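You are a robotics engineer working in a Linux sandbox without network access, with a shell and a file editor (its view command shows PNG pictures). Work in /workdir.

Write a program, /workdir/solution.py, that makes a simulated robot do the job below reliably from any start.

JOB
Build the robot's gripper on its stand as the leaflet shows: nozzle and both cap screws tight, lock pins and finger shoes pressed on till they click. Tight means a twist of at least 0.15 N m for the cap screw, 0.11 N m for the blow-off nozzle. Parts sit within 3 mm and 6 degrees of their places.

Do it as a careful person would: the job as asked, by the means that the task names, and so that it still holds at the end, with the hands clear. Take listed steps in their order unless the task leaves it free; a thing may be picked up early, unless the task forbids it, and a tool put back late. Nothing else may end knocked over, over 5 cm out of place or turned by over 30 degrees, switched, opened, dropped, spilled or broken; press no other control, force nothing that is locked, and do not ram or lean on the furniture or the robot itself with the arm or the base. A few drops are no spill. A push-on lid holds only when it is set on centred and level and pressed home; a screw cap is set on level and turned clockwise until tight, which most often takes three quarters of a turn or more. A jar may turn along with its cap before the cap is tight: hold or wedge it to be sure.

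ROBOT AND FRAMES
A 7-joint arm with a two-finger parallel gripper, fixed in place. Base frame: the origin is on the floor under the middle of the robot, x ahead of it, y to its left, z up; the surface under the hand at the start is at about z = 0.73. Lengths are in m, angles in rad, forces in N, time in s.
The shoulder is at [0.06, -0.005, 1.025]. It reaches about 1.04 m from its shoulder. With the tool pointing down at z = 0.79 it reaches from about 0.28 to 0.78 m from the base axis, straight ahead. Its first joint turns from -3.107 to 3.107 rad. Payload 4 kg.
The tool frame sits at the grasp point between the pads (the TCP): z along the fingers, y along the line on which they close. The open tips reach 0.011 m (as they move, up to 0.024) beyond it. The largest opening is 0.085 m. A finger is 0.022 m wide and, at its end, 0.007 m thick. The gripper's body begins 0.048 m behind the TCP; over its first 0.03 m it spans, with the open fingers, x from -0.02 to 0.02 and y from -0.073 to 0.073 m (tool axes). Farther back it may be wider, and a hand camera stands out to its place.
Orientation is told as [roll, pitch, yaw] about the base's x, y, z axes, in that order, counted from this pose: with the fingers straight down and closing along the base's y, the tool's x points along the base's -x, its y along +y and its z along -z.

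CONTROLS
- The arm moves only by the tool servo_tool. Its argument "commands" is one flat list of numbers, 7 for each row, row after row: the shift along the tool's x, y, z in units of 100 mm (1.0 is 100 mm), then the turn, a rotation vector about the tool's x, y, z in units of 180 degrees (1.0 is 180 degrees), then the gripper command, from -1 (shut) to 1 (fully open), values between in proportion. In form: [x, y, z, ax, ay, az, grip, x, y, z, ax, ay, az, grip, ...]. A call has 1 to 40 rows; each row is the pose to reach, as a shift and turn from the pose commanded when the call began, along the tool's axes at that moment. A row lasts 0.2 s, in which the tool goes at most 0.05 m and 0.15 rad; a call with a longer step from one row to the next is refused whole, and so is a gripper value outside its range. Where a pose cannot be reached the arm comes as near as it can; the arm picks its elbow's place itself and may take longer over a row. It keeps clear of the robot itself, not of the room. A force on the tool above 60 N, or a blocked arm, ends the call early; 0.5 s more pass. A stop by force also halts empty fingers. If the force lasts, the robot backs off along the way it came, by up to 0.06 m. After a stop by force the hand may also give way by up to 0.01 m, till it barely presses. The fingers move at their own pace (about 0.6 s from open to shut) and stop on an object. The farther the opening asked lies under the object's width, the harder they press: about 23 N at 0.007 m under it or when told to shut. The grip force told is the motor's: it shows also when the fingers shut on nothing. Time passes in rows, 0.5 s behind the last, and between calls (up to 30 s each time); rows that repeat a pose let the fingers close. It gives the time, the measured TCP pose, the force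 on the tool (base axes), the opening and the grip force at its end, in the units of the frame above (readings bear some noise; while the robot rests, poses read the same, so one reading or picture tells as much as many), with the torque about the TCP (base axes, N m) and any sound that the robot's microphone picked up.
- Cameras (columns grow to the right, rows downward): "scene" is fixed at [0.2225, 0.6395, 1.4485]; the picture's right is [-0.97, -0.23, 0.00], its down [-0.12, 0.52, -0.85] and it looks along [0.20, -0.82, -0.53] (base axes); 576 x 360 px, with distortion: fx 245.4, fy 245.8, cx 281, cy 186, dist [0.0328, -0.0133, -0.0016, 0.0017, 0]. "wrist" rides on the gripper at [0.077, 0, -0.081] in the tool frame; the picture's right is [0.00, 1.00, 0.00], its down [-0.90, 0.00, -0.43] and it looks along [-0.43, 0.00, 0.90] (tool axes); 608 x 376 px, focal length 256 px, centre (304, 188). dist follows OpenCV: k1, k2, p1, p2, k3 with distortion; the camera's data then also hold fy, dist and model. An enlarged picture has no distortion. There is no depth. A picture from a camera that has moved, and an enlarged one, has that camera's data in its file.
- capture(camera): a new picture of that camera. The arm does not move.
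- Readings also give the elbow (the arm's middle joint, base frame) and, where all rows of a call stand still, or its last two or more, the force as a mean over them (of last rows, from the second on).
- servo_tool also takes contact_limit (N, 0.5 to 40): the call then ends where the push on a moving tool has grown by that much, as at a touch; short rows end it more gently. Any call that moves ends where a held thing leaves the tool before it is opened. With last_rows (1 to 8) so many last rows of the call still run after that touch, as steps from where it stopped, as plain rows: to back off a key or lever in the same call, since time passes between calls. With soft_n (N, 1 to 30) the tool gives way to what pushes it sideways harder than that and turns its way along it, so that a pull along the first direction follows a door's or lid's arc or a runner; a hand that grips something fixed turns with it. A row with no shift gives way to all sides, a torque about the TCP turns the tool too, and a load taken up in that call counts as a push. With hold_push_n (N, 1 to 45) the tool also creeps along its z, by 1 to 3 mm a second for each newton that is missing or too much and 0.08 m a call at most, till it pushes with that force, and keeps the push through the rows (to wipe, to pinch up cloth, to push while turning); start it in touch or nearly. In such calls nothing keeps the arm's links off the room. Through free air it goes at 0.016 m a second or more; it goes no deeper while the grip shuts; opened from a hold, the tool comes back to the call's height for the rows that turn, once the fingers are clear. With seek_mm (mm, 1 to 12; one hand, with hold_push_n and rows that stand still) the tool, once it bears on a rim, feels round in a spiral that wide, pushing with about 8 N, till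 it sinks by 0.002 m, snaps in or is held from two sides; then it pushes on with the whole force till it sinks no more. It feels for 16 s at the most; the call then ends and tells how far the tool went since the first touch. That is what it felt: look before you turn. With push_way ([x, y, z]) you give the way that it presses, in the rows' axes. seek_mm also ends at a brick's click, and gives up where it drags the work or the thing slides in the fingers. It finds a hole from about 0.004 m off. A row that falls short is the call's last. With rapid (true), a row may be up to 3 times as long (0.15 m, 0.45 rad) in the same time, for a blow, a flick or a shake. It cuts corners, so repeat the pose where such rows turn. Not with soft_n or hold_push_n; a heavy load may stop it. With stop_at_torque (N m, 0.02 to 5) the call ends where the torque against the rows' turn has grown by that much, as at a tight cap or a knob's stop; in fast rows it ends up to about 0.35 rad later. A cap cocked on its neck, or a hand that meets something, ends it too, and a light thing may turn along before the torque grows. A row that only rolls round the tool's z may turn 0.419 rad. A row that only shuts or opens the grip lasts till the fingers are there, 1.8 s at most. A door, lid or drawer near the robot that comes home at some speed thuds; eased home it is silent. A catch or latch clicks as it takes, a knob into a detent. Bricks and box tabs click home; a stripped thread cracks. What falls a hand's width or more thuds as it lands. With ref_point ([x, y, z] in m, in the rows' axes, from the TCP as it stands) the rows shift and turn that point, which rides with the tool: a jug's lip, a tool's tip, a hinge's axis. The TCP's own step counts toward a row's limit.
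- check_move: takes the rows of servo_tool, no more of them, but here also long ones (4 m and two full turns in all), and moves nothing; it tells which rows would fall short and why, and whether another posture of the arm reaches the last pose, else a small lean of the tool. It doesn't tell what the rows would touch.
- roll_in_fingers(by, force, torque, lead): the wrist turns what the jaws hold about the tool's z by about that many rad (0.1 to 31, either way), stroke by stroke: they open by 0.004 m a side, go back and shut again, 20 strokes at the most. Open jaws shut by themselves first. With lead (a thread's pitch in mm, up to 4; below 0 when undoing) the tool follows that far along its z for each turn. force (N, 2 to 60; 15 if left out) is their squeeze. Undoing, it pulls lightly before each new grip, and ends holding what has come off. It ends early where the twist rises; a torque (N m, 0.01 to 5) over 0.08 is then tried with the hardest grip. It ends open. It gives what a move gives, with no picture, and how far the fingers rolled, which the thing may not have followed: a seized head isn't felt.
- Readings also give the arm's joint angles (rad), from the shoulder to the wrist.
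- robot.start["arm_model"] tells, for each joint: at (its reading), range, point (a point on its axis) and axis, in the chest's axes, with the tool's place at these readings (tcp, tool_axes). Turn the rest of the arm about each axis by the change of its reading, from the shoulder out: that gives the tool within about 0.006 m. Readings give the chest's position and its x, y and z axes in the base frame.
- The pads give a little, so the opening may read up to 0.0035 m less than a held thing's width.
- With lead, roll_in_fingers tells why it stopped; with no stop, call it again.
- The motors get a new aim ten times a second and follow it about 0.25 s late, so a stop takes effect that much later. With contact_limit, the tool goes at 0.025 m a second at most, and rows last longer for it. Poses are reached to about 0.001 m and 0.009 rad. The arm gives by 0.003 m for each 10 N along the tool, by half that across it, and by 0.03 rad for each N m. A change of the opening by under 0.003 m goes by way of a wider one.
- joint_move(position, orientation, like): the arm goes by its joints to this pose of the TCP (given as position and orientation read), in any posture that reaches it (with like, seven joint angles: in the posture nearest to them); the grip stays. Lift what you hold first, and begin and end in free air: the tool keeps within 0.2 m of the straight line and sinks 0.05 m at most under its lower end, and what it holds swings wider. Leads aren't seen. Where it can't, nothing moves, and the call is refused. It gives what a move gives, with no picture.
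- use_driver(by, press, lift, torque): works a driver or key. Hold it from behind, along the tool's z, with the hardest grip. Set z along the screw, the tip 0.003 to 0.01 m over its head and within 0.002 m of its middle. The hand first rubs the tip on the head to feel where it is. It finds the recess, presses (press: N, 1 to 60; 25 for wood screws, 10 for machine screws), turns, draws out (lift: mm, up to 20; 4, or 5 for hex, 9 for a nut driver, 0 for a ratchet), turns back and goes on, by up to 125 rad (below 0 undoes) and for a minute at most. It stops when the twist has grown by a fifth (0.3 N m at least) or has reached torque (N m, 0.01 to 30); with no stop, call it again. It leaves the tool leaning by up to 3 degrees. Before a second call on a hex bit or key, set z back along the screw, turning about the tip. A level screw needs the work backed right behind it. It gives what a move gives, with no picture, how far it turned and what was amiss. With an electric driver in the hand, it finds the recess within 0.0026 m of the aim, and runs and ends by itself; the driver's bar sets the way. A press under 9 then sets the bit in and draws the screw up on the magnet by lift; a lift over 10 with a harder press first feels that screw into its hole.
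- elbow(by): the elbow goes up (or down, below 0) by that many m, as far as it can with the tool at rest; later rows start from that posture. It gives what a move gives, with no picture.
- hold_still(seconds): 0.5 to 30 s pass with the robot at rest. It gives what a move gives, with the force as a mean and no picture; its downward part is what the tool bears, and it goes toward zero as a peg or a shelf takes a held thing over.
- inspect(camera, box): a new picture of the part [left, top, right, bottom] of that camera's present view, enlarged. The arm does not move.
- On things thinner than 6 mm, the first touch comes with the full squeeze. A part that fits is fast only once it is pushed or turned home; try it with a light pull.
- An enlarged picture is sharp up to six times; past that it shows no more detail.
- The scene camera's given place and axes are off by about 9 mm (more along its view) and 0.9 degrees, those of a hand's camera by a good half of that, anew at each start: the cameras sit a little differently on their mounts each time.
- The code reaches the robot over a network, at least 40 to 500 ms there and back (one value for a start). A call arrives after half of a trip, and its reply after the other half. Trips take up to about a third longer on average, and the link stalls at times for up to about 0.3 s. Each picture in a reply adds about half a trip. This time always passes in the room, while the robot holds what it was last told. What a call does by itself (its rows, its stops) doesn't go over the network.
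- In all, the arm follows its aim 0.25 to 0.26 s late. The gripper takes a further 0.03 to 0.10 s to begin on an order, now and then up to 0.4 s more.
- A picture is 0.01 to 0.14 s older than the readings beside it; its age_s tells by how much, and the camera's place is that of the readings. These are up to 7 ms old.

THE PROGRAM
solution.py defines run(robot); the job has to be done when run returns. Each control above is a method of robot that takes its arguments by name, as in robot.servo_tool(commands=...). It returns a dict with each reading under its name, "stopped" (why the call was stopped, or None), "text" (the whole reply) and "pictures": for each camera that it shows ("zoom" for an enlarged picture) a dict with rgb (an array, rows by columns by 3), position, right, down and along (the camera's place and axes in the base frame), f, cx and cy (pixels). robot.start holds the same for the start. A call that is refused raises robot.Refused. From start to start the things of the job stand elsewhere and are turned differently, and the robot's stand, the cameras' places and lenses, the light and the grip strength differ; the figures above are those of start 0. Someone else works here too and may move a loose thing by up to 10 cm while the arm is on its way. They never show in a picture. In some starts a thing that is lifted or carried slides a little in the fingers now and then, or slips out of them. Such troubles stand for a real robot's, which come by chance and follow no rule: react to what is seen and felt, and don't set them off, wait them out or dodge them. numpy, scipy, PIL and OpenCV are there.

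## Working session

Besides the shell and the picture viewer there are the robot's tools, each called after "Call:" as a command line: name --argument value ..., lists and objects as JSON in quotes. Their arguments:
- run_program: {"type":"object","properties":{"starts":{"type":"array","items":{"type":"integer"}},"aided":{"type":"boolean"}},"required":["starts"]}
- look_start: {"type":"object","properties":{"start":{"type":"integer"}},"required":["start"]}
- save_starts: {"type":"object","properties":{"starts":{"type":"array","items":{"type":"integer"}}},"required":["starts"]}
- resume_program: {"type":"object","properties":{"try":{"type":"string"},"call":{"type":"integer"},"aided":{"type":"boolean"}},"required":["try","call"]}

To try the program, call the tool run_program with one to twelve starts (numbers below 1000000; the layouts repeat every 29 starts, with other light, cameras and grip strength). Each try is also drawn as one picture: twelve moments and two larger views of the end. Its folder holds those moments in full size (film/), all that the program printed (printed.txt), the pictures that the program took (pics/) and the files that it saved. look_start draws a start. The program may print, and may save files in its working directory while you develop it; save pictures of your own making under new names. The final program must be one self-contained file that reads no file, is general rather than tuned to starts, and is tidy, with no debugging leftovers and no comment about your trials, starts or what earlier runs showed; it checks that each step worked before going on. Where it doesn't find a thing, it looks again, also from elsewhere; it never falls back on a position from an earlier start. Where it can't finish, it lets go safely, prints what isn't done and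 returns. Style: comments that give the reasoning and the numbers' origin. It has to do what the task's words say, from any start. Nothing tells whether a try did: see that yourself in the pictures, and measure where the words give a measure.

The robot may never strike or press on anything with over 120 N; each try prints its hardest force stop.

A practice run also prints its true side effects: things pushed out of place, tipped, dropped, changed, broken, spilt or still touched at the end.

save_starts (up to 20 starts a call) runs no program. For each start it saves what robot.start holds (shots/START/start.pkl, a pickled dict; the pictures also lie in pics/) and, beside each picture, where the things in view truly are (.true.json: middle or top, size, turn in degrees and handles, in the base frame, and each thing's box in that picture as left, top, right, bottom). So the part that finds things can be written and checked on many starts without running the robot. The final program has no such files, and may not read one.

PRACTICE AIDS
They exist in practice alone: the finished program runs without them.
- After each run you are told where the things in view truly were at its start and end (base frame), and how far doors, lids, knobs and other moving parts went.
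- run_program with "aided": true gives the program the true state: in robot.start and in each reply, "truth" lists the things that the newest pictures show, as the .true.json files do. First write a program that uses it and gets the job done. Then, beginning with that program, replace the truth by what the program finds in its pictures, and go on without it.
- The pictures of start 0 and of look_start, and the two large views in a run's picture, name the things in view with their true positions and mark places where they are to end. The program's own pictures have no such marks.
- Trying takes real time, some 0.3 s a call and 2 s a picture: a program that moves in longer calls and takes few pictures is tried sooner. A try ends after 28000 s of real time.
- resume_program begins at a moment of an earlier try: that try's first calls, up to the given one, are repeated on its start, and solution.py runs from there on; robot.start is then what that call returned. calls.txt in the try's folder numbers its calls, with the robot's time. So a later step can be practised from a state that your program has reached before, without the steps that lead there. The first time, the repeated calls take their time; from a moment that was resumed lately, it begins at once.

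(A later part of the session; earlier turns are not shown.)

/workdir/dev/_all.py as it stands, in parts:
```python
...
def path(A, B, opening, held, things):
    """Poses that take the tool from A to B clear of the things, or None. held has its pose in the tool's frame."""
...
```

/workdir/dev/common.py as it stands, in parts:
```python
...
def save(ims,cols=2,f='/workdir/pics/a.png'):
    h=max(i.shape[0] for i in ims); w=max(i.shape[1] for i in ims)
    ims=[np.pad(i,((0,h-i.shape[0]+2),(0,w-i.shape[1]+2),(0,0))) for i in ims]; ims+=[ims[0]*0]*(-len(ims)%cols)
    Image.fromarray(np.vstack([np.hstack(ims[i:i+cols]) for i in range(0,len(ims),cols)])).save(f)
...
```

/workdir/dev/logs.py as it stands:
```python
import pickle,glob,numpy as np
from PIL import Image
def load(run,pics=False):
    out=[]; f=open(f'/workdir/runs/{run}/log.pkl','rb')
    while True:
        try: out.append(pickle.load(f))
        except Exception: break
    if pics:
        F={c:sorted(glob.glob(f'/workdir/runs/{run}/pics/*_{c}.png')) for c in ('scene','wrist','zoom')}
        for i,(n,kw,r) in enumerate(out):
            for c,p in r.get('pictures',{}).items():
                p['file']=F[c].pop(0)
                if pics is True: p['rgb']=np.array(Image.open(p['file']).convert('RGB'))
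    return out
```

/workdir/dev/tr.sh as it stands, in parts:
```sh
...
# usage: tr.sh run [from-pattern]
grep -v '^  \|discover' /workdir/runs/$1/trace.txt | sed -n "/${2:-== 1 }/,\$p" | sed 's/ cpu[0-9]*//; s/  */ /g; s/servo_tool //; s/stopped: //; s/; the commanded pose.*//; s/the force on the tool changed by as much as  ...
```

```bash
cd /workdir; for s in 1 9 16 3; do echo ---- $s; wc -l runs/022_start$s/trace.txt; grep -n '==' runs/022_start$s/trace.txt | head -20; done; grep -n 'hex\|sight\|touch\|stroke' runs/022_start16/trace.txt | cut -c1-200 | head -70
```

```text
---- 1
347 runs/022_start1/trace.txt
1:[0 0s cpu1] == 0 finding the things
19:[71 167s cpu35] == 1 mounting the plate
27:[96 220s cpu36] == 2 mounting the body
35:[120 275s cpu38] == 3 mounting the left screw
43:[148 336s cpu40] == 4 mounting the right screw
115:[230 711s cpu267] == 4 mounting the right screw
209:[484 1527s cpu626] == 4 mounting the right screw
278:[610 1985s cpu856] == 4 mounting the right screw
---- 9
85 runs/022_start9/trace.txt
1:[0 0s cpu1] == 0 finding the things
21:[73 153s cpu44] == 1 mounting the plate
29:[98 212s cpu46] == 2 mounting the body
43:[126 281s cpu48] == 2 mounting the body
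57:[160 356s cpu49] == 2 mounting the body
71:[194 432s cpu51] == 2 mounting the body
---- 16
381 runs/022_start16/trace.txt
1:[0 0s cpu1] == 0 finding the things
24:[91 213s cpu56] == 1 mounting the plate
32:[118 266s cpu58] == 2 mounting the body
40:[143 313s cpu59] == 3 mounting the left screw
48:[170 366s cpu62] == 4 mounting the right screw
57:[198 421s cpu64] == 5 tightening the screws
139:[343 768s cpu68] == 5 tightening the screws
207:[482 1087s cpu71] == 5 tightening the screws
317:[686 1625s cpu77] == 5 tightening the screws
---- 3
285 runs/022_start3/trace.txt
1:[0 0s cpu1] == 0 finding the things
19:[69 151s cpu37] == 1 mounting the plate
29:[94 223s cpu39] == 2 mounting the body
37:[118 272s cpu41] == 3 mounting the left screw
46:[148 330s cpu43] == 3 mounting the left screw
58:[178 388s cpu47] == 3 mounting the left screw
67:[207 440s cpu50] == 4 mounting the right screw
90:[293 620s cpu58] == 4 mounting the right screw
102:[322 673s cpu63] == 5 tightening the screws
251:[624 1513s cpu70] == 6 putting the key back
261:[638 1556s cpu72] == 6 putting the key back
269:[699 1650s cpu80] == 6 putting the key back
276:[753 1738s cpu88] == 6 putting the key back
4:[69 126s cpu11]  measure hex key [230. 133.  67.] b0.57 err [-1.  -0.8  1. ] dyaw 0.0 tilt 0/0
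5:[69 126s cpu12]  measure hex key [230. 133.  67.] b0.57 err [-1.  -0.8  1. ] dyaw 0.0 tilt 0/0
6:[69 126s cpu12]  measure hex key [230. 133.  67.] b0.57 err [-1.  -0.8  1. ] dyaw 0.0 tilt 0/0
7:[69 126s cpu12]  discover hex key [230. 133.  67.] b0.57
59:[202 427s cpu64]  hex -9.5 (-130.0, 795.0) 0.5
61:[206 434s cpu65]  hex 0.6 (-59.0, 799.0) -0.4
62:[210 440s cpu65]  measure hex key [230. 133.  67.] b0.61 err [-1.1 -0.4  0.9] dyaw -0.0 tilt 0/0
63:[210 440s cpu65]  measure hex key [232. 130.  97.] b0.03 err [-3.3 -2.4 31.1] dyaw 0.0 tilt 0/0
68:[222 468s cpu66]  touch 0.9 [ 0.8  0.9 -0.3] 0.9 [-0.3 -0.6  1.6]
69:[224 470s cpu66]  sight 10 a0.15 [-1.07, 0.27, 0.0] hand-arm [-0.26, 0.06, 0.09] err [-0.9 -1.1  1.3] dyaw -0.1 tilt 0/0
70:[226 472s cpu66]  sight 25 a0.18 [0.31, 0.38, 0.0] hand-arm [0.01, 0.29, 0.1] err [-0.3 -0.1  1. ] dyaw -0.1 tilt 0/0
84:[260 538s cpu67]    . servo_tool {'hold_push_n': 8, 'seek_mm': 3} | the tool went since the first touch: [-0.0044, -0.0043, -0.0055] 
92:[278 578s cpu67]    . servo_tool {'hold_push_n': 8, 'seek_mm': 3} | the tool went since the first touch: [-0.0045, 0.0017, -0.0052] 
103:[298 621s cpu67]    . servo_tool {'hold_push_n': 8, 'seek_mm': 3} | the tool went since the first touch: [-0.0015, -0.0013, -0.0008] 
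110:[309 652s cpu67]    . servo_tool {'hold_push_n': 8, 'seek_mm': 3} | the tool went since the first touch: [0.0006, -0.0012, -0.0002] 
114:[315 661s cpu67]  enter stroke 0 from [0.13, 0.01] to [0.03, -0.89, -2.25] F [-0.3 -0.2 -1. ] dyaw 0.3
115:[316 679s cpu67]    . servo_tool {'hold_push_n': 8, 'seek_mm': 2} | the tool went since the first touch: [0.0008, 0.0008, -0.0002] 
119:[320 686s cpu67]  stroke 0 total 2.9 truth (53.0, 794.0) key yaw -8.5 err [-1.2 -1.2 -0.5] dyaw 0.5 tilt 0/0
121:[323 696s cpu67]  enter stroke 1 from [-0.09, 0.41] to [0.6, 1.3, -1.82] F [ 0.9  1.9 -0.7] dyaw 0.1
122:[324 713s cpu67]    . servo_tool {'hold_push_n': 8, 'seek_mm': 2} | the tool went since the first touch: [-0.0005, 0.0008, 0.0] 
126:[328 721s cpu67]  stroke 1 total 6.0 truth (-126.0, 793.0) key yaw -8.6 err [-0.9 -0.5 -1.1] dyaw 0.4 tilt 0/0
128:[331 731s cpu67]  enter stroke 2 from [0.19, 0.13] to [0.79, -1.47, -0.21] F [-0.2 -0.5  1.2] dyaw 0.2
129:[332 748s cpu68]    . servo_tool {'hold_push_n': 8, 'seek_mm': 2} | the tool went since the first touch: [-0.0015, -0.0029, -0.0051] 
136:[341 765s cpu68]    . servo_tool {'hold_push_n': 10, 'seek_mm': 4} | the tool went since the first touch: [0.0011, 0.0012, -0.0093] | stopped in row 2: it sank and bears again, or is held from two
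141:[347 776s cpu68]  hex -6.6 (-127.0, 793.0) 0.4
143:[351 782s cpu69]  hex 1.4 (-59.0, 799.0) 0.4
144:[355 789s cpu69]  measure hex key [-218.  -58.   78.] b0.68 err [-0.6  0.  -0.6] dyaw 0.2 tilt 0/0
145:[355 789s cpu69]  measure hex key [-218.  -58.   78.] b0.68 err [-0.6  0.  -0.6] dyaw 0.2 tilt 0/0
150:[365 812s cpu70]  touch -0.5 [ 0.1 -0.1  0.1] -0.6 [0.8 0.9 2.1]
151:[367 813s cpu70]  sight 10 a0.50 [0.62, -0.06, -0.0] hand-arm [0.18, -0.01, -0.12] err [-0.3  0.2 -0.1] dyaw 0.2 tilt 0/0
152:[369 815s cpu70]  sight 25 a0.47 [0.52, -0.04, -0.0] hand-arm [0.0, -0.21, 0.26] err [-0.5  0.  -0.7] dyaw 0.2 tilt 0/0
164:[400 879s cpu70]    . servo_tool {'hold_push_n': 8, 'seek_mm': 3} | the tool went since the first touch: [-0.0034, -0.0035, -0.0049] 
172:[418 919s cpu70]    . servo_tool {'hold_push_n': 8, 'seek_mm': 3} | the tool went since the first touch: [-0.0041, 0.0006, -0.0052] 
181:[439 965s cpu71]    . servo_tool {'hold_push_n': 8, 'seek_mm': 3} | the tool went since the first touch: [0.002, 0.0038, -0.0037] 
188:[451 999s cpu71]    . servo_tool {'hold_push_n': 8, 'seek_mm': 3} | the tool went since the first touch: [0.001, -0.0007, -0.0002] 
191:[457 1008s cpu71]  enter stroke 0 from [0.14, -0.27] to [0.01, -1.32, -6.13] F [ 0.1 -1.4  2.2] dyaw 0.2
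193:[461 1018s cpu71]  stroke 0 total 4.4 truth (-4.0, 793.0) key yaw 53.4 err [-0.3 -0.2 -0.2] dyaw 0.4 tilt 1/2
195:[464 1029s cpu71]  enter stroke 1 from [0.07, 0.09] to [0.57, -1.16, -3.16] F [ 0.5 -1.  -0.5] dyaw -0.2
197:[468 1038s cpu71]  stroke 1 total 8.6 truth (-123.0, 792.0) key yaw 53.6 err [-0.3  0.4 -1. ] dyaw -0.4 tilt 1/1
199:[472 1051s cpu71]  enter stroke 2 from [-0.15, 0.44] to [0.15, 0.77, -0.94] F [-0.3 -0.2  0. ] dyaw 0.5
200:[473 1068s cpu71]    . servo_tool {'hold_push_n': 8, 'seek_mm': 2} | the tool went since the first touch: [-0.0028, -0.0009, -0.0047] 
209:[486 1096s cpu72]  hex -2.5 (-122.0, 792.0) -0.5
211:[490 1103s cpu73]  hex 2.6 (-58.0, 799.0) 0.6
212:[494 1110s cpu73]  measure hex key [-175.  -56.   78.] b0.68 err [-0.6  1.8 -0.5] dyaw -0.0 tilt 3/2
213:[494 1110s cpu73]  measure hex key [-175.  -56.   78.] b0.68 err [-0.6  1.9 -0.5] dyaw -0.0 tilt 3/2
218:[504 1131s cpu73]  touch -0.7 [-0.3 -0.7  0.3] -0.7 [-0.7 -0.7  2.1]
219:[506 1133s cpu74]  sight 10 a0.58 [1.95, 1.24, -0.0] hand-arm [0.05, -0.0, 0.2] err [ 0.   0.8 -0.1] dyaw -0.1 tilt 0/1
220:[508 1134s cpu74]  sight 25 a0.60 [1.89, 1.22, -0.0] hand-arm [0.26, 0.08, -0.01] err [-0.2  0.5 -0.2] dyaw -0.1 tilt 0/1
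234:[555 1220s cpu74]    . servo_tool {'hold_push_n': 8, 'seek_mm': 3} | the tool went since the first touch: [0.0019, 0.0056, -0.0052] 
243:[577 1268s cpu75]    . servo_tool {'hold_push_n': 8, 'seek_mm': 3} | the tool went since the first touch: [-0.0023, -0.0015, -0.005] 
250:[590 1304s cpu75]    . servo_tool {'hold_push_n': 8, 'seek_mm': 3} | the tool went since the first touch: [-0.0015, -0.0013, -0.0002] 
253:[594 1310s cpu75]  enter stroke 0 from [-0.38, 0.23] to [0.89, -0.4, -7.07] F [ 1.1 -0.4  0.8] dyaw -0.1
255:[598 1320s cpu75]  stroke 0 total 4.3 truth (0.0, 791.0) key yaw 57.4 err [-0.4  0.4 -0.4] dyaw 0.4 tilt 0/1
256:[600 1330s cpu75]  enter stroke 1 from [-0.49, 0.1] to [0.82, -0.46, -6.92] F [ 0.8 -1.9  1.9] dyaw -0.1
258:[604 1340s cpu75]  stroke 1 total 8.5 truth (120.0, 791.0) key yaw 57.4 err [-1.2 -0.2 -0.2] dyaw 0.4 tilt 0/1
260:[607 1351s cpu75]  enter stroke 2 from [-0.4, 0.37] to [-0.63, -0.97, -1.97] F [ 0.1  0.4 -0.1] dyaw -0.3
261:[608 1369s cpu75]    . servo_tool {'hold_push_n': 8, 'seek_mm': 2} | the tool went since the first touch: [0.0005, 0.0011, 0.0] 
265:[612 1378s cpu75]  stroke 2 total 12.8 truth (-118.0, 790.0) key yaw 58.2 err [-0.8  0.1  0.1] dyaw 0.2 tilt 0/1
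267:[616 1391s cpu75]  enter stroke 3 from [0.26, -0.71] to [-1.94, 0.59, -2.03] F [-1.  -0.1  0.6] dyaw 0.2
268:[617 1408s cpu75]    . servo_tool {'hold_push_n': 8, 'seek_mm': 2} | the tool went since the first touch: [0.0014, 0.0004, -0.0049] 
272:[621 1418s cpu75]  stroke 3 total 17.0 truth (0.0, 789.0) key yaw 57.3 err [-1.4  0.  -0.8] dyaw 0.3 tilt 1/1
274:[623 1428s cpu75]  enter stroke 4 from [0.2, 0.58] to [-0.94, -0.03, -2.28] F [-0.2  0.  -1.4] dyaw 0.1
275:[624 1446s cpu75]    . servo_tool {'hold_push_n': 8, 'seek_mm': 2} | the tool went since the first touch: [0.001, 0.0001, -0.0049] 
279:[628 1455s cpu75]  stroke 4 total 21.3 truth (120.0, 788.0) key yaw 56.4 err [-0.8  0.7 -0.6] dyaw 0.4 tilt 1/1
280:[631 1467s cpu75]  enter stroke 5 from [-0.07, -0.48] to [0.74, 0.07, -6.73] F [ 0.2  1.1 -0.3] dyaw 0.1
282:[635 1477s cpu75]  stroke 5 total 25.6 truth (-119.0, 787.0) key yaw 57.7 err [-1.4  0.  -0.9] dyaw -0.3 tilt 0/1
283:[638 1488s cpu75]  enter stroke 6 from [0.1, -0.14] to [0.51, -0.08, -7.18] F [0.9 0.6 0.2] dyaw -0.1
292:[648 1502s cpu75]  stroke 6 total 26.0 truth (-143.0, 787.0) key yaw -87.9 err [-1.2 -0.7 -0.9] dyaw 0.1 tilt 0/0
295:[655 1515s cpu76]  enter stroke 0 from [0.2, 0.14] to [-0.54, 0.43, -0.56] F [-1.8  0.4 -0.3] dyaw 0.5
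296:[656 1532s cpu76]    . servo_tool {'hold_push_n': 8, 'seek_mm': 2} | the tool went since the first touch: [-0.0009, 0.0005, -0.0001] 
```

```bash
cd /workdir; sed -n '102,251p' runs/022_start3/trace.txt | grep -v 'stopped in row\|^.*\. servo_tool {.contact' | sed 's/ cpu[0-9]*//' | cut -c1-190 | awk 'NR>28' | head -100
```

```text
[406 824s]  enter (0, 0) -6 screw1 from [0.31, -0.7] to [0.21, -0.5, -0.05] F [-0.6  0.6 -0.2] dyaw 0.1
[411 830s]  enter (0, 0) 6 screw1 from [0.07, 0.09] to [-2.47, 0.14, -2.05] F [ 0.   0.5 -1.3] dyaw -0.3
[417 838s]  enter (0, 0) -12 screw1 from [-0.3, 0.24] to [0.8, 0.84, -0.25] F [ 0.1  0.5 -0.8] dyaw 0.3
[423 846s]  enter (0, 0) 12 screw1 from [0.0, 0.6] to [-0.67, 0.35, 0.05] F [-0.4  0.9  0. ] dyaw 0.1
[424 862s]  press 8 False z 71.5 F [-0.3  0.1  0.9]
[424 862s]   seek -> [-4.9  1.2 -5.5]
[429 868s]  enter (0, 0) -20 screw12 from [-0.25, -0.46] to [1.25, -1.57, -0.75] F [ 0.  -0.8  0.2] dyaw 0.2
[433 874s]  enter (0, 0) 30 screw12 from [0.06, 0.35] to [-0.44, 1.45, -0.75] F [0.1 0.5 0.2] dyaw -0.1
[434 886s]  press 8 False z 60.5 F [ 0.2 -0.4  0.2]
[434 886s]   seek -> [ -0.1   5.7 -16.5]
[438 893s]  enter stroke 0 from [0.34, 0.13] to [-0.66, -0.37, -1.45] F [-1.1 -0.7 -0.4] dyaw -0.0
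[439 898s]  press 8 False z 60.1 F [-0.1 -1.1  1.4]
[439 898s]   seek -> [  1.5   1.9 -16.9]
[440 904s]  turned True to 240.0 tip [ -0.2   0.9 -17.2] F [ 0.   1.5 -0.2] T [0.18, 0.0, 0.04] q [0.55, 0.84, 0.8, 1.26, -0.32, 1.25, -1.5]
[443 908s]  stroke 0 total 4.2 truth (163.0, 794.0) key yaw 178.7 err [-0.4 -6.  -2.1] dyaw -0.3 tilt 0/5
[446 919s]  enter stroke 1 from [-0.04, -0.59] to [-2.34, -0.79, -6.92] F [-0.3  0.1 -0.1] dyaw 0.0
[447 926s]  turned True to 243.8 tip [-0.2  0.5 -8.8] F [-0.3  0.2 -0.3] T [0.01, -0.02, 0.0] q [0.56, 0.84, 0.83, 1.25, -0.33, 1.27, -1.49]
[450 929s]  stroke 1 total 8.4 truth (163.0, 794.0) key yaw 178.6 err [-0.3 -5.7 -1.4] dyaw 0.6 tilt 0/6
[453 940s]  enter stroke 2 from [-0.46, 0.48] to [-0.18, -0.21, -7.97] F [ 1.9 -0.1  0. ] dyaw 0.1
[454 947s]  turned True to 243.8 tip [ -0.8   1.  -10.7] F [-0.6 -0.1 -0.3] T [0.01, -0.01, 0.02] q [0.58, 0.85, 0.85, 1.26, -0.34, 1.27, -1.48]
[457 949s]  stroke 2 total 12.7 truth (163.0, 794.0) key yaw 178.9 err [-0.8 -6.  -1.6] dyaw -0.1 tilt 0/6
[460 961s]  enter stroke 3 from [-0.26, -0.59] to [0.54, -0.69, -8.03] F [-0.5  0.1 -0.6] dyaw 0.0
[461 968s]  turned True to 243.9 tip [ -0.7  -1.  -11.1] F [ 1.2 -0.3 -2.1] T [0.03, -0.01, 0.02] q [0.59, 0.86, 0.88, 1.26, -0.37, 1.28, -1.46]
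[464 970s]  stroke 3 total 17.0 truth (163.0, 794.0) key yaw 178.7 err [-0.2 -6.6 -1.6] dyaw -0.3 tilt 0/5
[466 980s]  enter stroke 4 from [-0.46, -0.39] to [-0.95, 0.66, -7.18] F [ 0.4 -0.3 -0.8] dyaw -0.2
[467 987s]  turned True to 244.0 tip [  0.8  -0.8 -11. ] F [ 0.  -0.4 -1. ] T [-0.01, -0.01, 0.01] q [0.59, 0.87, 0.9, 1.26, -0.38, 1.28, -1.45]
[470 990s]  stroke 4 total 21.2 truth (163.0, 794.0) key yaw 178.7 err [-0.1 -7.  -2.1] dyaw -0.3 tilt 0/5
[472 1000s]  enter stroke 5 from [-0.26, 0.09] to [-1.26, -0.51, -7.63] F [ 0.3 -0.5 -0.5] dyaw -0.2
[473 1007s]  turned True to 243.9 tip [  1.4   0.1 -11.5] F [-0.1 -0.5 -0.7] T [-0.02, 0.0, -0.02] q [0.6, 0.88, 0.93, 1.25, -0.42, 1.29, -1.43]
[476 1010s]  stroke 5 total 25.5 truth (163.0, 794.0) key yaw 178.7 err [-0.3 -6.7 -1.7] dyaw -0.3 tilt 0/6
[479 1021s]  enter stroke 6 from [0.18, 0.35] to [1.08, 0.65, -7.68] F [-0.2  0.2 -0.2] dyaw -0.1
[480 1028s]  turned True to 243.9 tip [  0.5  -0.6 -13.5] F [-0.7  0.2 -0.8] T [-0.01, 0.0, 0.0] q [0.61, 0.89, 0.95, 1.26, -0.42, 1.29, -1.43]
[483 1030s]  stroke 6 total 29.7 truth (163.0, 794.0) key yaw 178.6 err [-0.2 -6.9 -1. ] dyaw -0.4 tilt 0/6
[485 1041s]  enter stroke 7 from [0.06, 0.34] to [0.06, 0.14, -8.04] F [-0.3  0.1 -0.3] dyaw -0.2
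[486 1050s]  turned True to 91.7 tip [  0.1   0.9 -13.6] F [ 0.6 -0.6 -0.3] T [0.01, -0.02, -0.03] q [-0.12, 0.61, -0.02, 1.49, -0.28, 0.93, 1.26]
[487 1058s]  turned True to 183.2 tip [  0.6   0.7 -15.1] F [ 0.7  0.  -1.4] T [0.01, 0.03, 0.0] q [0.53, 0.64, 0.67, 1.58, -0.3, 0.82, -0.42]
[488 1064s]  turned True to 243.9 tip [  0.5  -1.3 -14.5] F [-0.2 -1.1  0.2] T [-0.01, 0.0, -0.01] q [0.62, 0.9, 0.97, 1.26, -0.45, 1.29, -1.4]
[491 1067s]  stroke 7 total 34.0 truth (163.0, 794.0) key yaw 178.7 err [ 0.1 -7.5 -1.8] dyaw -0.3 tilt 0/6
[494 1079s]  enter stroke 8 from [0.25, -0.58] to [-1.35, 0.64, -7.29] F [-0.5 -0.5 -0.5] dyaw -0.1
[495 1087s]  turned True to 91.5 tip [  0.3   0.1 -14.1] F [-0.2  0.5 -0.1] T [-0.03, -0.01, 0.01] q [-0.11, 0.62, 0.0, 1.48, -0.3, 0.94, 1.28]
[496 1096s]  turned True to 183.3 tip [  1.1   1.3 -14.4] F [-0.9 -0.5 -1.3] T [0.0, 0.0, 0.0] q [0.55, 0.65, 0.7, 1.58, -0.33, 0.83, -0.4]
[497 1102s]  turned True to 243.8 tip [  1.    0.3 -14.8] F [-0.5  0.2 -0.1] T [-0.01, -0.04, 0.01] q [0.63, 0.91, 1.0, 1.26, -0.48, 1.3, -1.39]
[500 1105s]  stroke 8 total 38.2 truth (163.0, 794.0) key yaw 178.6 err [ 0.1 -7.3 -1.2] dyaw -0.4 tilt 0/6
[503 1116s]  enter stroke 9 from [0.44, -0.19] to [1.04, -0.89, -8.65] F [-0.8 -0.8 -1.5] dyaw -0.0
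[504 1125s]  turned True to 91.5 tip [  0.9  -0.  -16.5] F [-0.1 -0.1 -0.9] T [0.0, -0.01, -0.01] q [-0.09, 0.62, 0.03, 1.49, -0.32, 0.93, 1.29]
[505 1134s]  turned True to 183.1 tip [  0.1   0.5 -16.8] F [-0.3 -0.1  2.4] T [0.0, 0.03, 0.0] q [0.56, 0.65, 0.71, 1.59, -0.34, 0.83, -0.4]
[506 1140s]  turned True to 243.9 tip [ -0.6   1.6 -17.8] F [ 0.2  0.9 -0.7] T [0.1, -0.01, -0.01] q [0.63, 0.91, 1.01, 1.27, -0.48, 1.3, -1.38]
[509 1142s]  stroke 9 total 42.5 truth (163.0, 794.0) key yaw 178.8 err [-0.4 -7.4 -1. ] dyaw -0.2 tilt 0/6
[513 1155s]  enter stroke 10 from [-0.53, 0.33] to [-0.03, -0.17, -7.1] F [-0.1 -0.5  0.1] dyaw -0.1
[514 1164s]  turned True to 91.7 tip [ -0.8   1.  -15.8] F [ 0.8 -0.2 -0.5] T [0.02, 0.04, 0.02] q [-0.07, 0.62, 0.08, 1.49, -0.35, 0.94, 1.32]
[515 1173s]  turned True to 183.1 tip [ -0.6   0.7 -16.5] F [-0.5 -0.7  2.5] T [-0.04, 0.08, 0.05] q [0.57, 0.66, 0.75, 1.58, -0.37, 0.84, -0.37]
[516 1179s]  turned True to 244.1 tip [  1.3  -0.2 -15.3] F [-0.4 -0.4 -1.5] T [-0.03, 0.02, 0.02] q [0.64, 0.92, 1.04, 1.26, -0.51, 1.31, -1.37]
[519 1181s]  stroke 10 total 46.8 truth (163.0, 794.0) key yaw 178.7 err [ 0.3 -7.7 -1.4] dyaw -0.3 tilt 0/6
[520 1183s]  arc -2.0 4
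[526 1198s]  enter stroke 0 from [0.06, 0.18] to [1.06, -0.72, -8.75] F [ 0.3  0.5 -0.7] dyaw -0.1
[527 1205s]  turned True to 244.1 tip [ 0.4  0.7 -9.7] F [ 1.   0.2 -0.3] T [0.06, -0.04, 0.02] q [0.26, 1.11, 1.24, 0.92, -0.78, 1.75, -2.1]
[530 1208s]  stroke 0 total 4.3 truth (179.0, 794.0) key yaw 118.2 err [-5.9 -3.6 -0.9] dyaw 0.2 tilt 0/5
[534 1220s]  enter stroke 1 from [0.7, 0.2] to [-1.1, 0.6, -8.41] F [-0.2  0.3 -0.9] dyaw -0.0
[535 1227s]  turned True to 243.9 tip [ 0.2  0.8 -9.9] F [ 0.6  0.8 -0.5] T [0.06, -0.04, 0.01] q [0.26, 1.12, 1.27, 0.93, -0.8, 1.76, -2.08]
[538 1230s]  stroke 1 total 8.5 truth (179.0, 794.0) key yaw 117.9 err [-5.7 -4.  -0.7] dyaw -0.1 tilt 0/5
[541 1241s]  enter stroke 2 from [-0.21, -0.03] to [-0.51, 0.77, -7.76] F [-0.7  0.1 -0.7] dyaw -0.1
[542 1248s]  turned True to 244.0 tip [ 0.6  0.7 -9.4] F [ 2.3  0.5 -0.4] T [0.11, -0.09, 0.0] q [0.26, 1.12, 1.28, 0.93, -0.81, 1.76, -2.08]
[545 1251s]  stroke 2 total 12.8 truth (179.0, 794.0) key yaw 117.9 err [-6.3 -4.3 -0.9] dyaw -0.1 tilt 0/5
[549 1264s]  enter stroke 3 from [0.35, -0.25] to [-0.85, -1.95, -8.11] F [-1.3  0.1 -0.7] dyaw -0.3
[550 1271s]  turned True to 243.8 tip [  0.7   1.2 -11.8] F [ 0.7  1.9 -0.4] T [-0.05, -0.04, 0.04] q [0.26, 1.13, 1.28, 0.94, -0.82, 1.76, -2.07]
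[553 1273s]  stroke 3 total 17.0 truth (179.0, 794.0) key yaw 118.0 err [-5.8 -3.9 -0.5] dyaw -0.0 tilt 0/4
[557 1286s]  enter stroke 4 from [-0.4, -0.0] to [0.6, 0.3, -7.37] F [-0.3 -0.2 -1. ] dyaw -0.3
[558 1293s]  turned True to 243.8 tip [  0.3   1.1 -11.9] F [0.2 1.9 0.1] T [0.19, -0.07, 0.0] q [0.26, 1.13, 1.3, 0.93, -0.84, 1.77, -2.06]
[561 1296s]  stroke 4 total 21.3 truth (179.0, 794.0) key yaw 118.1 err [-6.6 -4.1 -0.1] dyaw 0.1 tilt 0/4
[565 1309s]  enter stroke 5 from [-0.81, 0.49] to [0.01, -0.25, -6.92] F [ 0.1 -0.5 -0.1] dyaw -0.1
[566 1316s]  turned True to 243.9 tip [  1.2  -0.5 -11.8] F [ 1.3 -0.8 -0.5] T [-0.02, -0.13, -0.01] q [0.27, 1.13, 1.3, 0.94, -0.83, 1.76, -2.07]
[569 1318s]  stroke 5 total 25.5 truth (179.0, 794.0) key yaw 118.0 err [-5.7 -3.8 -0.7] dyaw 0.0 tilt 0/4
[573 1331s]  enter stroke 6 from [-0.57, -0.23] to [-0.67, -0.23, -7.87] F [-0.6 -0.7 -0.3] dyaw -0.1
[574 1338s]  turned True to 244.0 tip [  0.7   0.8 -14.1] F [ 0.9  1.2 -0.2] T [0.14, -0.09, -0.01] q [0.27, 1.14, 1.32, 0.94, -0.85, 1.77, -2.06]
[577 1340s]  stroke 6 total 29.8 truth (179.0, 794.0) key yaw 117.9 err [-6.2 -4.3 -0.6] dyaw -0.1 tilt 0/4
[579 1351s]  enter stroke 7 from [0.58, 0.56] to [1.36, 0.78, -8.22] F [ 0.  -0.4 -0.8] dyaw 0.0
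[580 1359s]  turned True to 91.6 tip [  1.1   0.  -15.5] F [ 0.6  0.2 -0.7] T [0.0, 0.0, -0.03] q [0.2, 0.63, 0.71, 1.62, -0.64, 0.84, 0.68]
[581 1368s]  turned True to 183.1 tip [ -0.3  -0.1 -14.9] F [ 0.2 -0.1 -0.1] T [-0.01, 0.03, 0.02] q [0.48, 0.99, 1.25, 1.31, -0.69, 1.3, -1.02]
[582 1374s]  turned True to 244.0 tip [  0.3   0.8 -15.1] F [ 0.2 -0.8 -0.8] T [0.01, -0.01, 0.02] q [0.27, 1.14, 1.32, 0.94, -0.84, 1.77, -2.07]
[585 1377s]  stroke 7 total 34.1 truth (179.0, 794.0) key yaw 117.8 err [-6.5 -4.1 -0.4] dyaw -0.2 tilt 0/4
[589 1389s]  enter stroke 8 from [0.24, -0.19] to [0.94, 0.51, -7.48] F [ 0.1  0.5 -0.4] dyaw -0.2
[590 1398s]  turned True to 91.4 tip [  0.    0.5 -14.3] F [-0.3  0.4 -0.6] T [-0.01, 0.02, 0.0] q [0.21, 0.64, 0.72, 1.61, -0.65, 0.85, 0.69]
[591 1407s]  turned True to 183.1 tip [  0.1  -0.2 -14.1] F [-0.6 -0.9 -1. ] T [-0.1, -0.01, -0.02] q [0.48, 1.0, 1.25, 1.3, -0.69, 1.31, -1.02]
[592 1413s]  turned True to 243.7 tip [  0.7   0.9 -15.4] F [0.9 1.  0.1] T [0.08, -0.07, 0.02] q [0.28, 1.15, 1.34, 0.95, -0.87, 1.78, -2.05]
[595 1415s]  stroke 8 total 38.3 truth (179.0, 794.0) key yaw 118.1 err [-6.4 -4.5 -0.7] dyaw 0.1 tilt 0/4
[599 1428s]  enter stroke 9 from [0.3, -0.1] to [0.7, -0.7, -7.23] F [ 0.2  0.5 -0.4] dyaw 0.2
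[600 1437s]  turned True to 91.6 tip [  2.1   0.8 -15.1] F [-0.3  0.1 -0.3] T [0.02, 0.08, 0.0] q [0.22, 0.64, 0.73, 1.61, -0.66, 0.85, 0.69]
[601 1446s]  turned True to 183.3 tip [ -0.5   0.  -15.2] F [ 0.4 -1.1  1.4] T [-0.04, -0.01, 0.0] q [0.49, 1.0, 1.26, 1.31, -0.7, 1.31, -1.02]
[602 1452s]  turned True to 243.9 tip [  1.    1.4 -15.3] F [0.9 0.7 2. ] T [0.14, -0.1, -0.02] q [0.27, 1.15, 1.34, 0.94, -0.87, 1.78, -2.05]
[605 1454s]  stroke 9 total 42.6 truth (179.0, 794.0) key yaw 118.1 err [-6.4 -4.1 -0.7] dyaw 0.1 tilt 0/4
[608 1466s]  enter stroke 10 from [0.26, -0.02] to [0.76, -0.42, -6.78] F [-0.4 -0.3  2.5] dyaw 0.0
[609 1474s]  turned True to 91.6 tip [  0.8   0.1 -15.3] F [ 0.8 -0.4  0.8] T [0.0, -0.04, -0.01] q [0.23, 0.64, 0.75, 1.61, -0.67, 0.86, 0.7]
[610 1483s]  turned True to 183.3 tip [  0.3  -0.1 -15.1] F [-0.7  0.1  5.6] T [0.01, 0.04, -0.03] q [0.49, 1.01, 1.27, 1.3, -0.71, 1.32, -1.01]
[611 1489s]  turned True to 243.8 tip [  0.9   0.5 -15.4] F [0.4 1.4 3.1] T [0.1, 0.04, 0.0] q [0.27, 1.16, 1.35, 0.93, -0.87, 1.78, -2.05]
[614 1492s]  stroke 10 total 46.8 truth (179.0, 794.0) key yaw 118.0 err [-6.3 -4.2 -0.3] dyaw -0.0 tilt 0/4
[620 1510s]  press 2 False z 27.9 F [ 0.2 -0.6  2.6]
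[620 1510s]  touch -0.2 [ 1.2 -0.5  1.6] -0.1 [ 0.2 -0.6  2.6]
[622 1512s]  sight 10 a0.09 [0.15, -1.45, 0.01] hand-arm [0.11, 0.04, 0.01] err [5.9 3.  0.1] dyaw 0.0 tilt 0/4
[624 1513s]  sight 25 a0.08 [-2.08, -1.2, 0.01] hand-arm [-0.19, -0.15, -0.39] err [5.8 3.1 0.4] dyaw 0.0 tilt 0/4
[624 1513s] == 6 putting the key back
```

```bash
cd /workdir; sed -n '246,381p' runs/022_start16/trace.txt | grep -v '^.*\. servo_tool {.contact' | sed 's/ cpu[0-9]*//' | cut -c1-230 | head -75
```

```text
[583 1277s]  enter (0, 0) -20 screw6 from [-1.33, -0.07] to [0.81, 0.59, -3.27] F [1.1 1.5 0. ] dyaw -0.0
[589 1286s]  enter (0, 0) 30 screw6 from [-0.66, -0.16] to [-0.5, 0.35, -2.27] F [ 0.5 -0.4 -0.6] dyaw -0.1
[590 1304s]    . servo_tool {'hold_push_n': 8, 'seek_mm': 3} | the tool went since the first touch: [-0.0015, -0.0013, -0.0002] 
[590 1304s]  press 8 False z 73.3 F [2.3 1.8 5.7]
[590 1304s]   seek -> [ 1.5  0.6 -3.7]
[594 1310s]  enter stroke 0 from [-0.38, 0.23] to [0.89, -0.4, -7.07] F [ 1.1 -0.4  0.8] dyaw -0.1
[595 1317s]  turned True to 245.0 tip [-0.2  1.5 -7.6] F [0.  0.7 1.8] T [0.1, 0.05, -0.01] q [0.2, 0.84, 0.58, 1.05, -0.42, 1.35, -1.9]
[598 1320s]  stroke 0 total 4.3 truth (0.0, 791.0) key yaw 57.4 err [-0.4  0.4 -0.4] dyaw 0.4 tilt 0/1
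[600 1330s]  enter stroke 1 from [-0.49, 0.1] to [0.82, -0.46, -6.92] F [ 0.8 -1.9  1.9] dyaw -0.1
[601 1337s]  turned True to 244.0 tip [-0.1  1.6 -8.6] F [0.  1.1 2.9] T [0.1, 0.07, 0.02] q [0.2, 0.84, 0.59, 1.05, -0.43, 1.36, -1.89]
[604 1340s]  stroke 1 total 8.5 truth (120.0, 791.0) key yaw 57.4 err [-1.2 -0.2 -0.2] dyaw 0.4 tilt 0/1
[607 1351s]  enter stroke 2 from [-0.4, 0.37] to [-0.63, -0.97, -1.97] F [ 0.1  0.4 -0.1] dyaw -0.3
[608 1369s]    . servo_tool {'hold_push_n': 8, 'seek_mm': 2} | the tool went since the first touch: [0.0005, 0.0011, 0.0] 
[608 1369s]  press 8 False z 68.3 F [-0.6 -1.   6.9]
[608 1369s]   seek -> [ 1.2 -0.1 -7. ]
[609 1376s]  turned True to 243.2 tip [-0.3  1.6 -9.6] F [-1.2  1.1  8.3] T [-0.02, 0.12, -0.01] q [0.19, 0.84, 0.57, 1.05, -0.42, 1.35, -1.88]
[612 1378s]  stroke 2 total 12.8 truth (-118.0, 790.0) key yaw 58.2 err [-0.8  0.1  0.1] dyaw 0.2 tilt 0/1
[616 1391s]  enter stroke 3 from [0.26, -0.71] to [-1.94, 0.59, -2.03] F [-1.  -0.1  0.6] dyaw 0.2
[617 1408s]    . servo_tool {'hold_push_n': 8, 'seek_mm': 2} | the tool went since the first touch: [0.0014, 0.0004, -0.0049] 
[617 1408s]  press 8 False z 67.2 F [1.7 0.5 7.4]
[617 1408s]   seek -> [ 1.3 -0.3 -7.2]
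[618 1415s]  turned True to 244.0 tip [ -0.7   1.5 -10.6] F [2.7 1.1 5. ] T [0.07, -0.22, 0.02] q [0.2, 0.84, 0.57, 1.05, -0.41, 1.36, -1.91]
[621 1418s]  stroke 3 total 17.0 truth (0.0, 789.0) key yaw 57.3 err [-1.4  0.  -0.8] dyaw 0.3 tilt 1/1
[623 1428s]  enter stroke 4 from [0.2, 0.58] to [-0.94, -0.03, -2.28] F [-0.2  0.  -1.4] dyaw 0.1
[624 1446s]    . servo_tool {'hold_push_n': 8, 'seek_mm': 2} | the tool went since the first touch: [0.001, 0.0001, -0.0049] 
[624 1446s]  press 8 False z 66.3 F [ 0.7 -0.4  6.5]
[624 1446s]   seek -> [ 0.8  0.3 -7.3]
[625 1452s]  turned True to 245.0 tip [ -0.6   0.8 -11.6] F [1.  0.6 4.8] T [0.05, -0.05, -0.04] q [0.2, 0.84, 0.57, 1.07, -0.41, 1.34, -1.92]
[628 1455s]  stroke 4 total 21.3 truth (120.0, 788.0) key yaw 56.4 err [-0.8  0.7 -0.6] dyaw 0.4 tilt 1/1
[631 1467s]  enter stroke 5 from [-0.07, -0.48] to [0.74, 0.07, -6.73] F [ 0.2  1.1 -0.3] dyaw 0.1
[632 1474s]  turned True to 243.6 tip [ -0.9   0.8 -11.6] F [ 1.9  1.1 -1. ] T [0.18, -0.13, 0.04] q [0.21, 0.84, 0.59, 1.07, -0.42, 1.34, -1.89]
[635 1477s]  stroke 5 total 25.6 truth (-119.0, 787.0) key yaw 57.7 err [-1.4  0.  -0.9] dyaw -0.3 tilt 0/1
[638 1488s]  enter stroke 6 from [0.1, -0.14] to [0.51, -0.08, -7.18] F [0.9 0.6 0.2] dyaw -0.1
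[639 1490s]    . servo_tool {'stop_at_torque': 0.2} | stopped in row 4: the torque grew by the amount asked; the commanded pose is now the measured one 
[639 1490s]  turned False to 22.8 tip [  1.1  -0.3 -12.4] F [0.6 0.7 0.1] T [0.04, -0.04, 0.0] q [-0.2, 0.83, -0.3, 1.03, 0.22, 1.31, 1.59]
[640 1492s]   more -86.1 T [0.07, -0.16, 0.01] F [ 2.6  1.  -0.3]
[641 1493s]   more -87.0 T [-0.18, -0.27, 0.1] F [ 1.9 -0.4 -1. ]
[642 1495s]   more -88.0 T [-0.15, -0.36, 0.26] F [ 2.6 -1.1 -1.1]
[643 1496s]   more -89.2 T [-0.11, -0.25, 0.25] F [ 2.7 -0.6 -1.3]
[644 1498s]   more -90.2 T [-0.1, -0.31, 0.22] F [ 2.9  0.9 -1. ]
[645 1499s]   more -91.3 T [-0.1, -0.27, 0.16] F [1.3 0.8 0.8]
[648 1502s]  stroke 6 total 26.0 truth (-143.0, 787.0) key yaw -87.9 err [-1.2 -0.7 -0.9] dyaw 0.1 tilt 0/0
[649 1504s]  arc 302.6 4
[655 1515s]  enter stroke 0 from [0.2, 0.14] to [-0.54, 0.43, -0.56] F [-1.8  0.4 -0.3] dyaw 0.5
[656 1532s]    . servo_tool {'hold_push_n': 8, 'seek_mm': 2} | the tool went since the first touch: [-0.0009, 0.0005, -0.0001] 
[656 1532s]  press 8 False z 76.1 F [0.6 0.  7.1]
[656 1532s]   seek -> [ 1.7 -0.2 -0.9]
[660 1536s]  enter stroke 0 from [-0.23, -0.08] to [0.46, 0.15, -0.87] F [0.5 0.  1. ] dyaw 1.1
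[661 1554s]    . servo_tool {'hold_push_n': 8, 'seek_mm': 2} | the tool went since the first touch: [-0.0003, 0.0002, 0.0] 
[661 1554s]  press 8 False z 76.0 F [0.4 0.6 7. ]
[661 1554s]   seek -> [ 1.  -0.1 -1. ]
[666 1560s]  enter stroke 0 from [0.54, -0.11] to [-0.07, -0.07, -1.07] F [ 0.7 -1.1  0.5] dyaw 0.8
[667 1577s]    . servo_tool {'hold_push_n': 8, 'seek_mm': 2} | the tool went since the first touch: [-0.001, 0.0002, 0.0] 
[667 1577s]  press 8 False z 76.2 F [ 0.9 -1.4  8.1]
[667 1577s]   seek -> [-1.7 -0.1 -0.8]
[673 1584s]  enter stroke 0 from [-0.46, -0.1] to [-0.6, 0.1, -0.86] F [-1.1 -0.3  0.6] dyaw 0.9
[674 1601s]    . servo_tool {'hold_push_n': 8, 'seek_mm': 2} | the tool went since the first touch: [0.0007, 0.0005, -0.0001] 
[674 1601s]  press 8 False z 76.0 F [-0.6 -1.4  8.1]
[674 1601s]   seek -> [ 0.7  0.3 -1. ]
[676 1602s] !! TROUBLE <run_path>.Trouble: no entry
[680 1614s]  hold [0. 0. 0.] 0.0deg err [-1.  -0.6 -1.1] dyaw -0.0 tilt 0/1
[684 1621s]  lowered [-0.1 -1.3 -0.9] F [-0.6 -3.1  1.5]
[686 1625s] == 5 tightening the screws
[690 1632s]  measure cap screw [-67.  -0.  56.] b0.95 err [-1.  -0.2 -0.5] tilt 0/2
[690 1632s]  hex -23.2 (-142.0, 787.0) -1.2
[694 1640s]  measure cap screw [65.  1. 65.] b0.90 err [-1.   0.1 -4.3] tilt 0/2
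[694 1640s]  hex -2.5 (-63.0, 799.0) 0.5
[698 1647s]  measure hex key [-172.  -63.   91.] b0.24 err [-0.8 -0.5 12. ] dyaw 1.7 tilt 2/6
[698 1647s]  measure hex key [-172.  -63.   79.] b0.68 err [-0.9  0.1 -0.5] dyaw 0.1 tilt 5/6
[698 1647s]  plan 5/0 w18 o30/30 c0.2/0.0 at[  0. -12.]
[706 1664s]  pick True width 18.2
[709 1673s]  press 2 False z 27.8 F [-1.1  0.   2.2]
[709 1673s]  touch -0.2 [-0.2 -0.8  0.5] -0.2 [-1.1  0.   2.2]
[711 1674s]  sight 10 a0.62 [0.54, 0.33, 0.0] hand-arm [0.14, 0.11, 0.33] err [-0.6  0.1 -0.7] dyaw -0.1 tilt 0/0
[713 1676s]  sight 25 a0.60 [0.45, 0.33, 0.0] hand-arm [0.48, 0.27, 0.0] err [-0.8 -0.1 -0.8] dyaw -0.1 tilt 0/0
```

```bash
cd /workdir; cat > /tmp/a.py <<'E'
import sys; sys.path.insert(0,'dev')
from logs import *
ims=[]
for run,idx in (('022_start3',(None,)),('022_start16',(224,367,506,598,604,711))):
    L=load(run,'names')
    if idx==(None,):
        idx=[i for i,(n,kw,r) in enumerate(L) if n=='inspect' and i>335][:4]+[443,622]
    row=[]
    for i in idx:
        j=i
        while not L[j][2].get('pictures'): j-=1
        p=list(L[j][2]['pictures'].values())[0]; im=Image.open(p['file']).convert('RGB'); print(run,j,im.size,round(p['f']))
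        row.append(im.resize((260,260),Image.LANCZOS))
    ims.append(row)
o=Image.new('RGB',(260*6,520))
for r,row in enumerate(ims):
    for c,im in enumerate(row): o.paste(im,(260*c,260*r))
o.save('/tmp/u2.png')
E
python3 /tmp/a.py
```

```text
022_start3 336 (608, 376) 1084
022_start3 338 (608, 376) 1048
022_start3 340 (608, 376) 1040
022_start3 351 (608, 376) 2412
022_start3 443 (608, 376) 2412
022_start3 622 (608, 376) 2412
022_start16 224 (608, 376) 2412
022_start16 367 (608, 376) 2412
022_start16 506 (608, 376) 2412
022_start16 598 (608, 376) 2412
022_start16 604 (608, 376) 2412
022_start16 711 (608, 376) 2412
```

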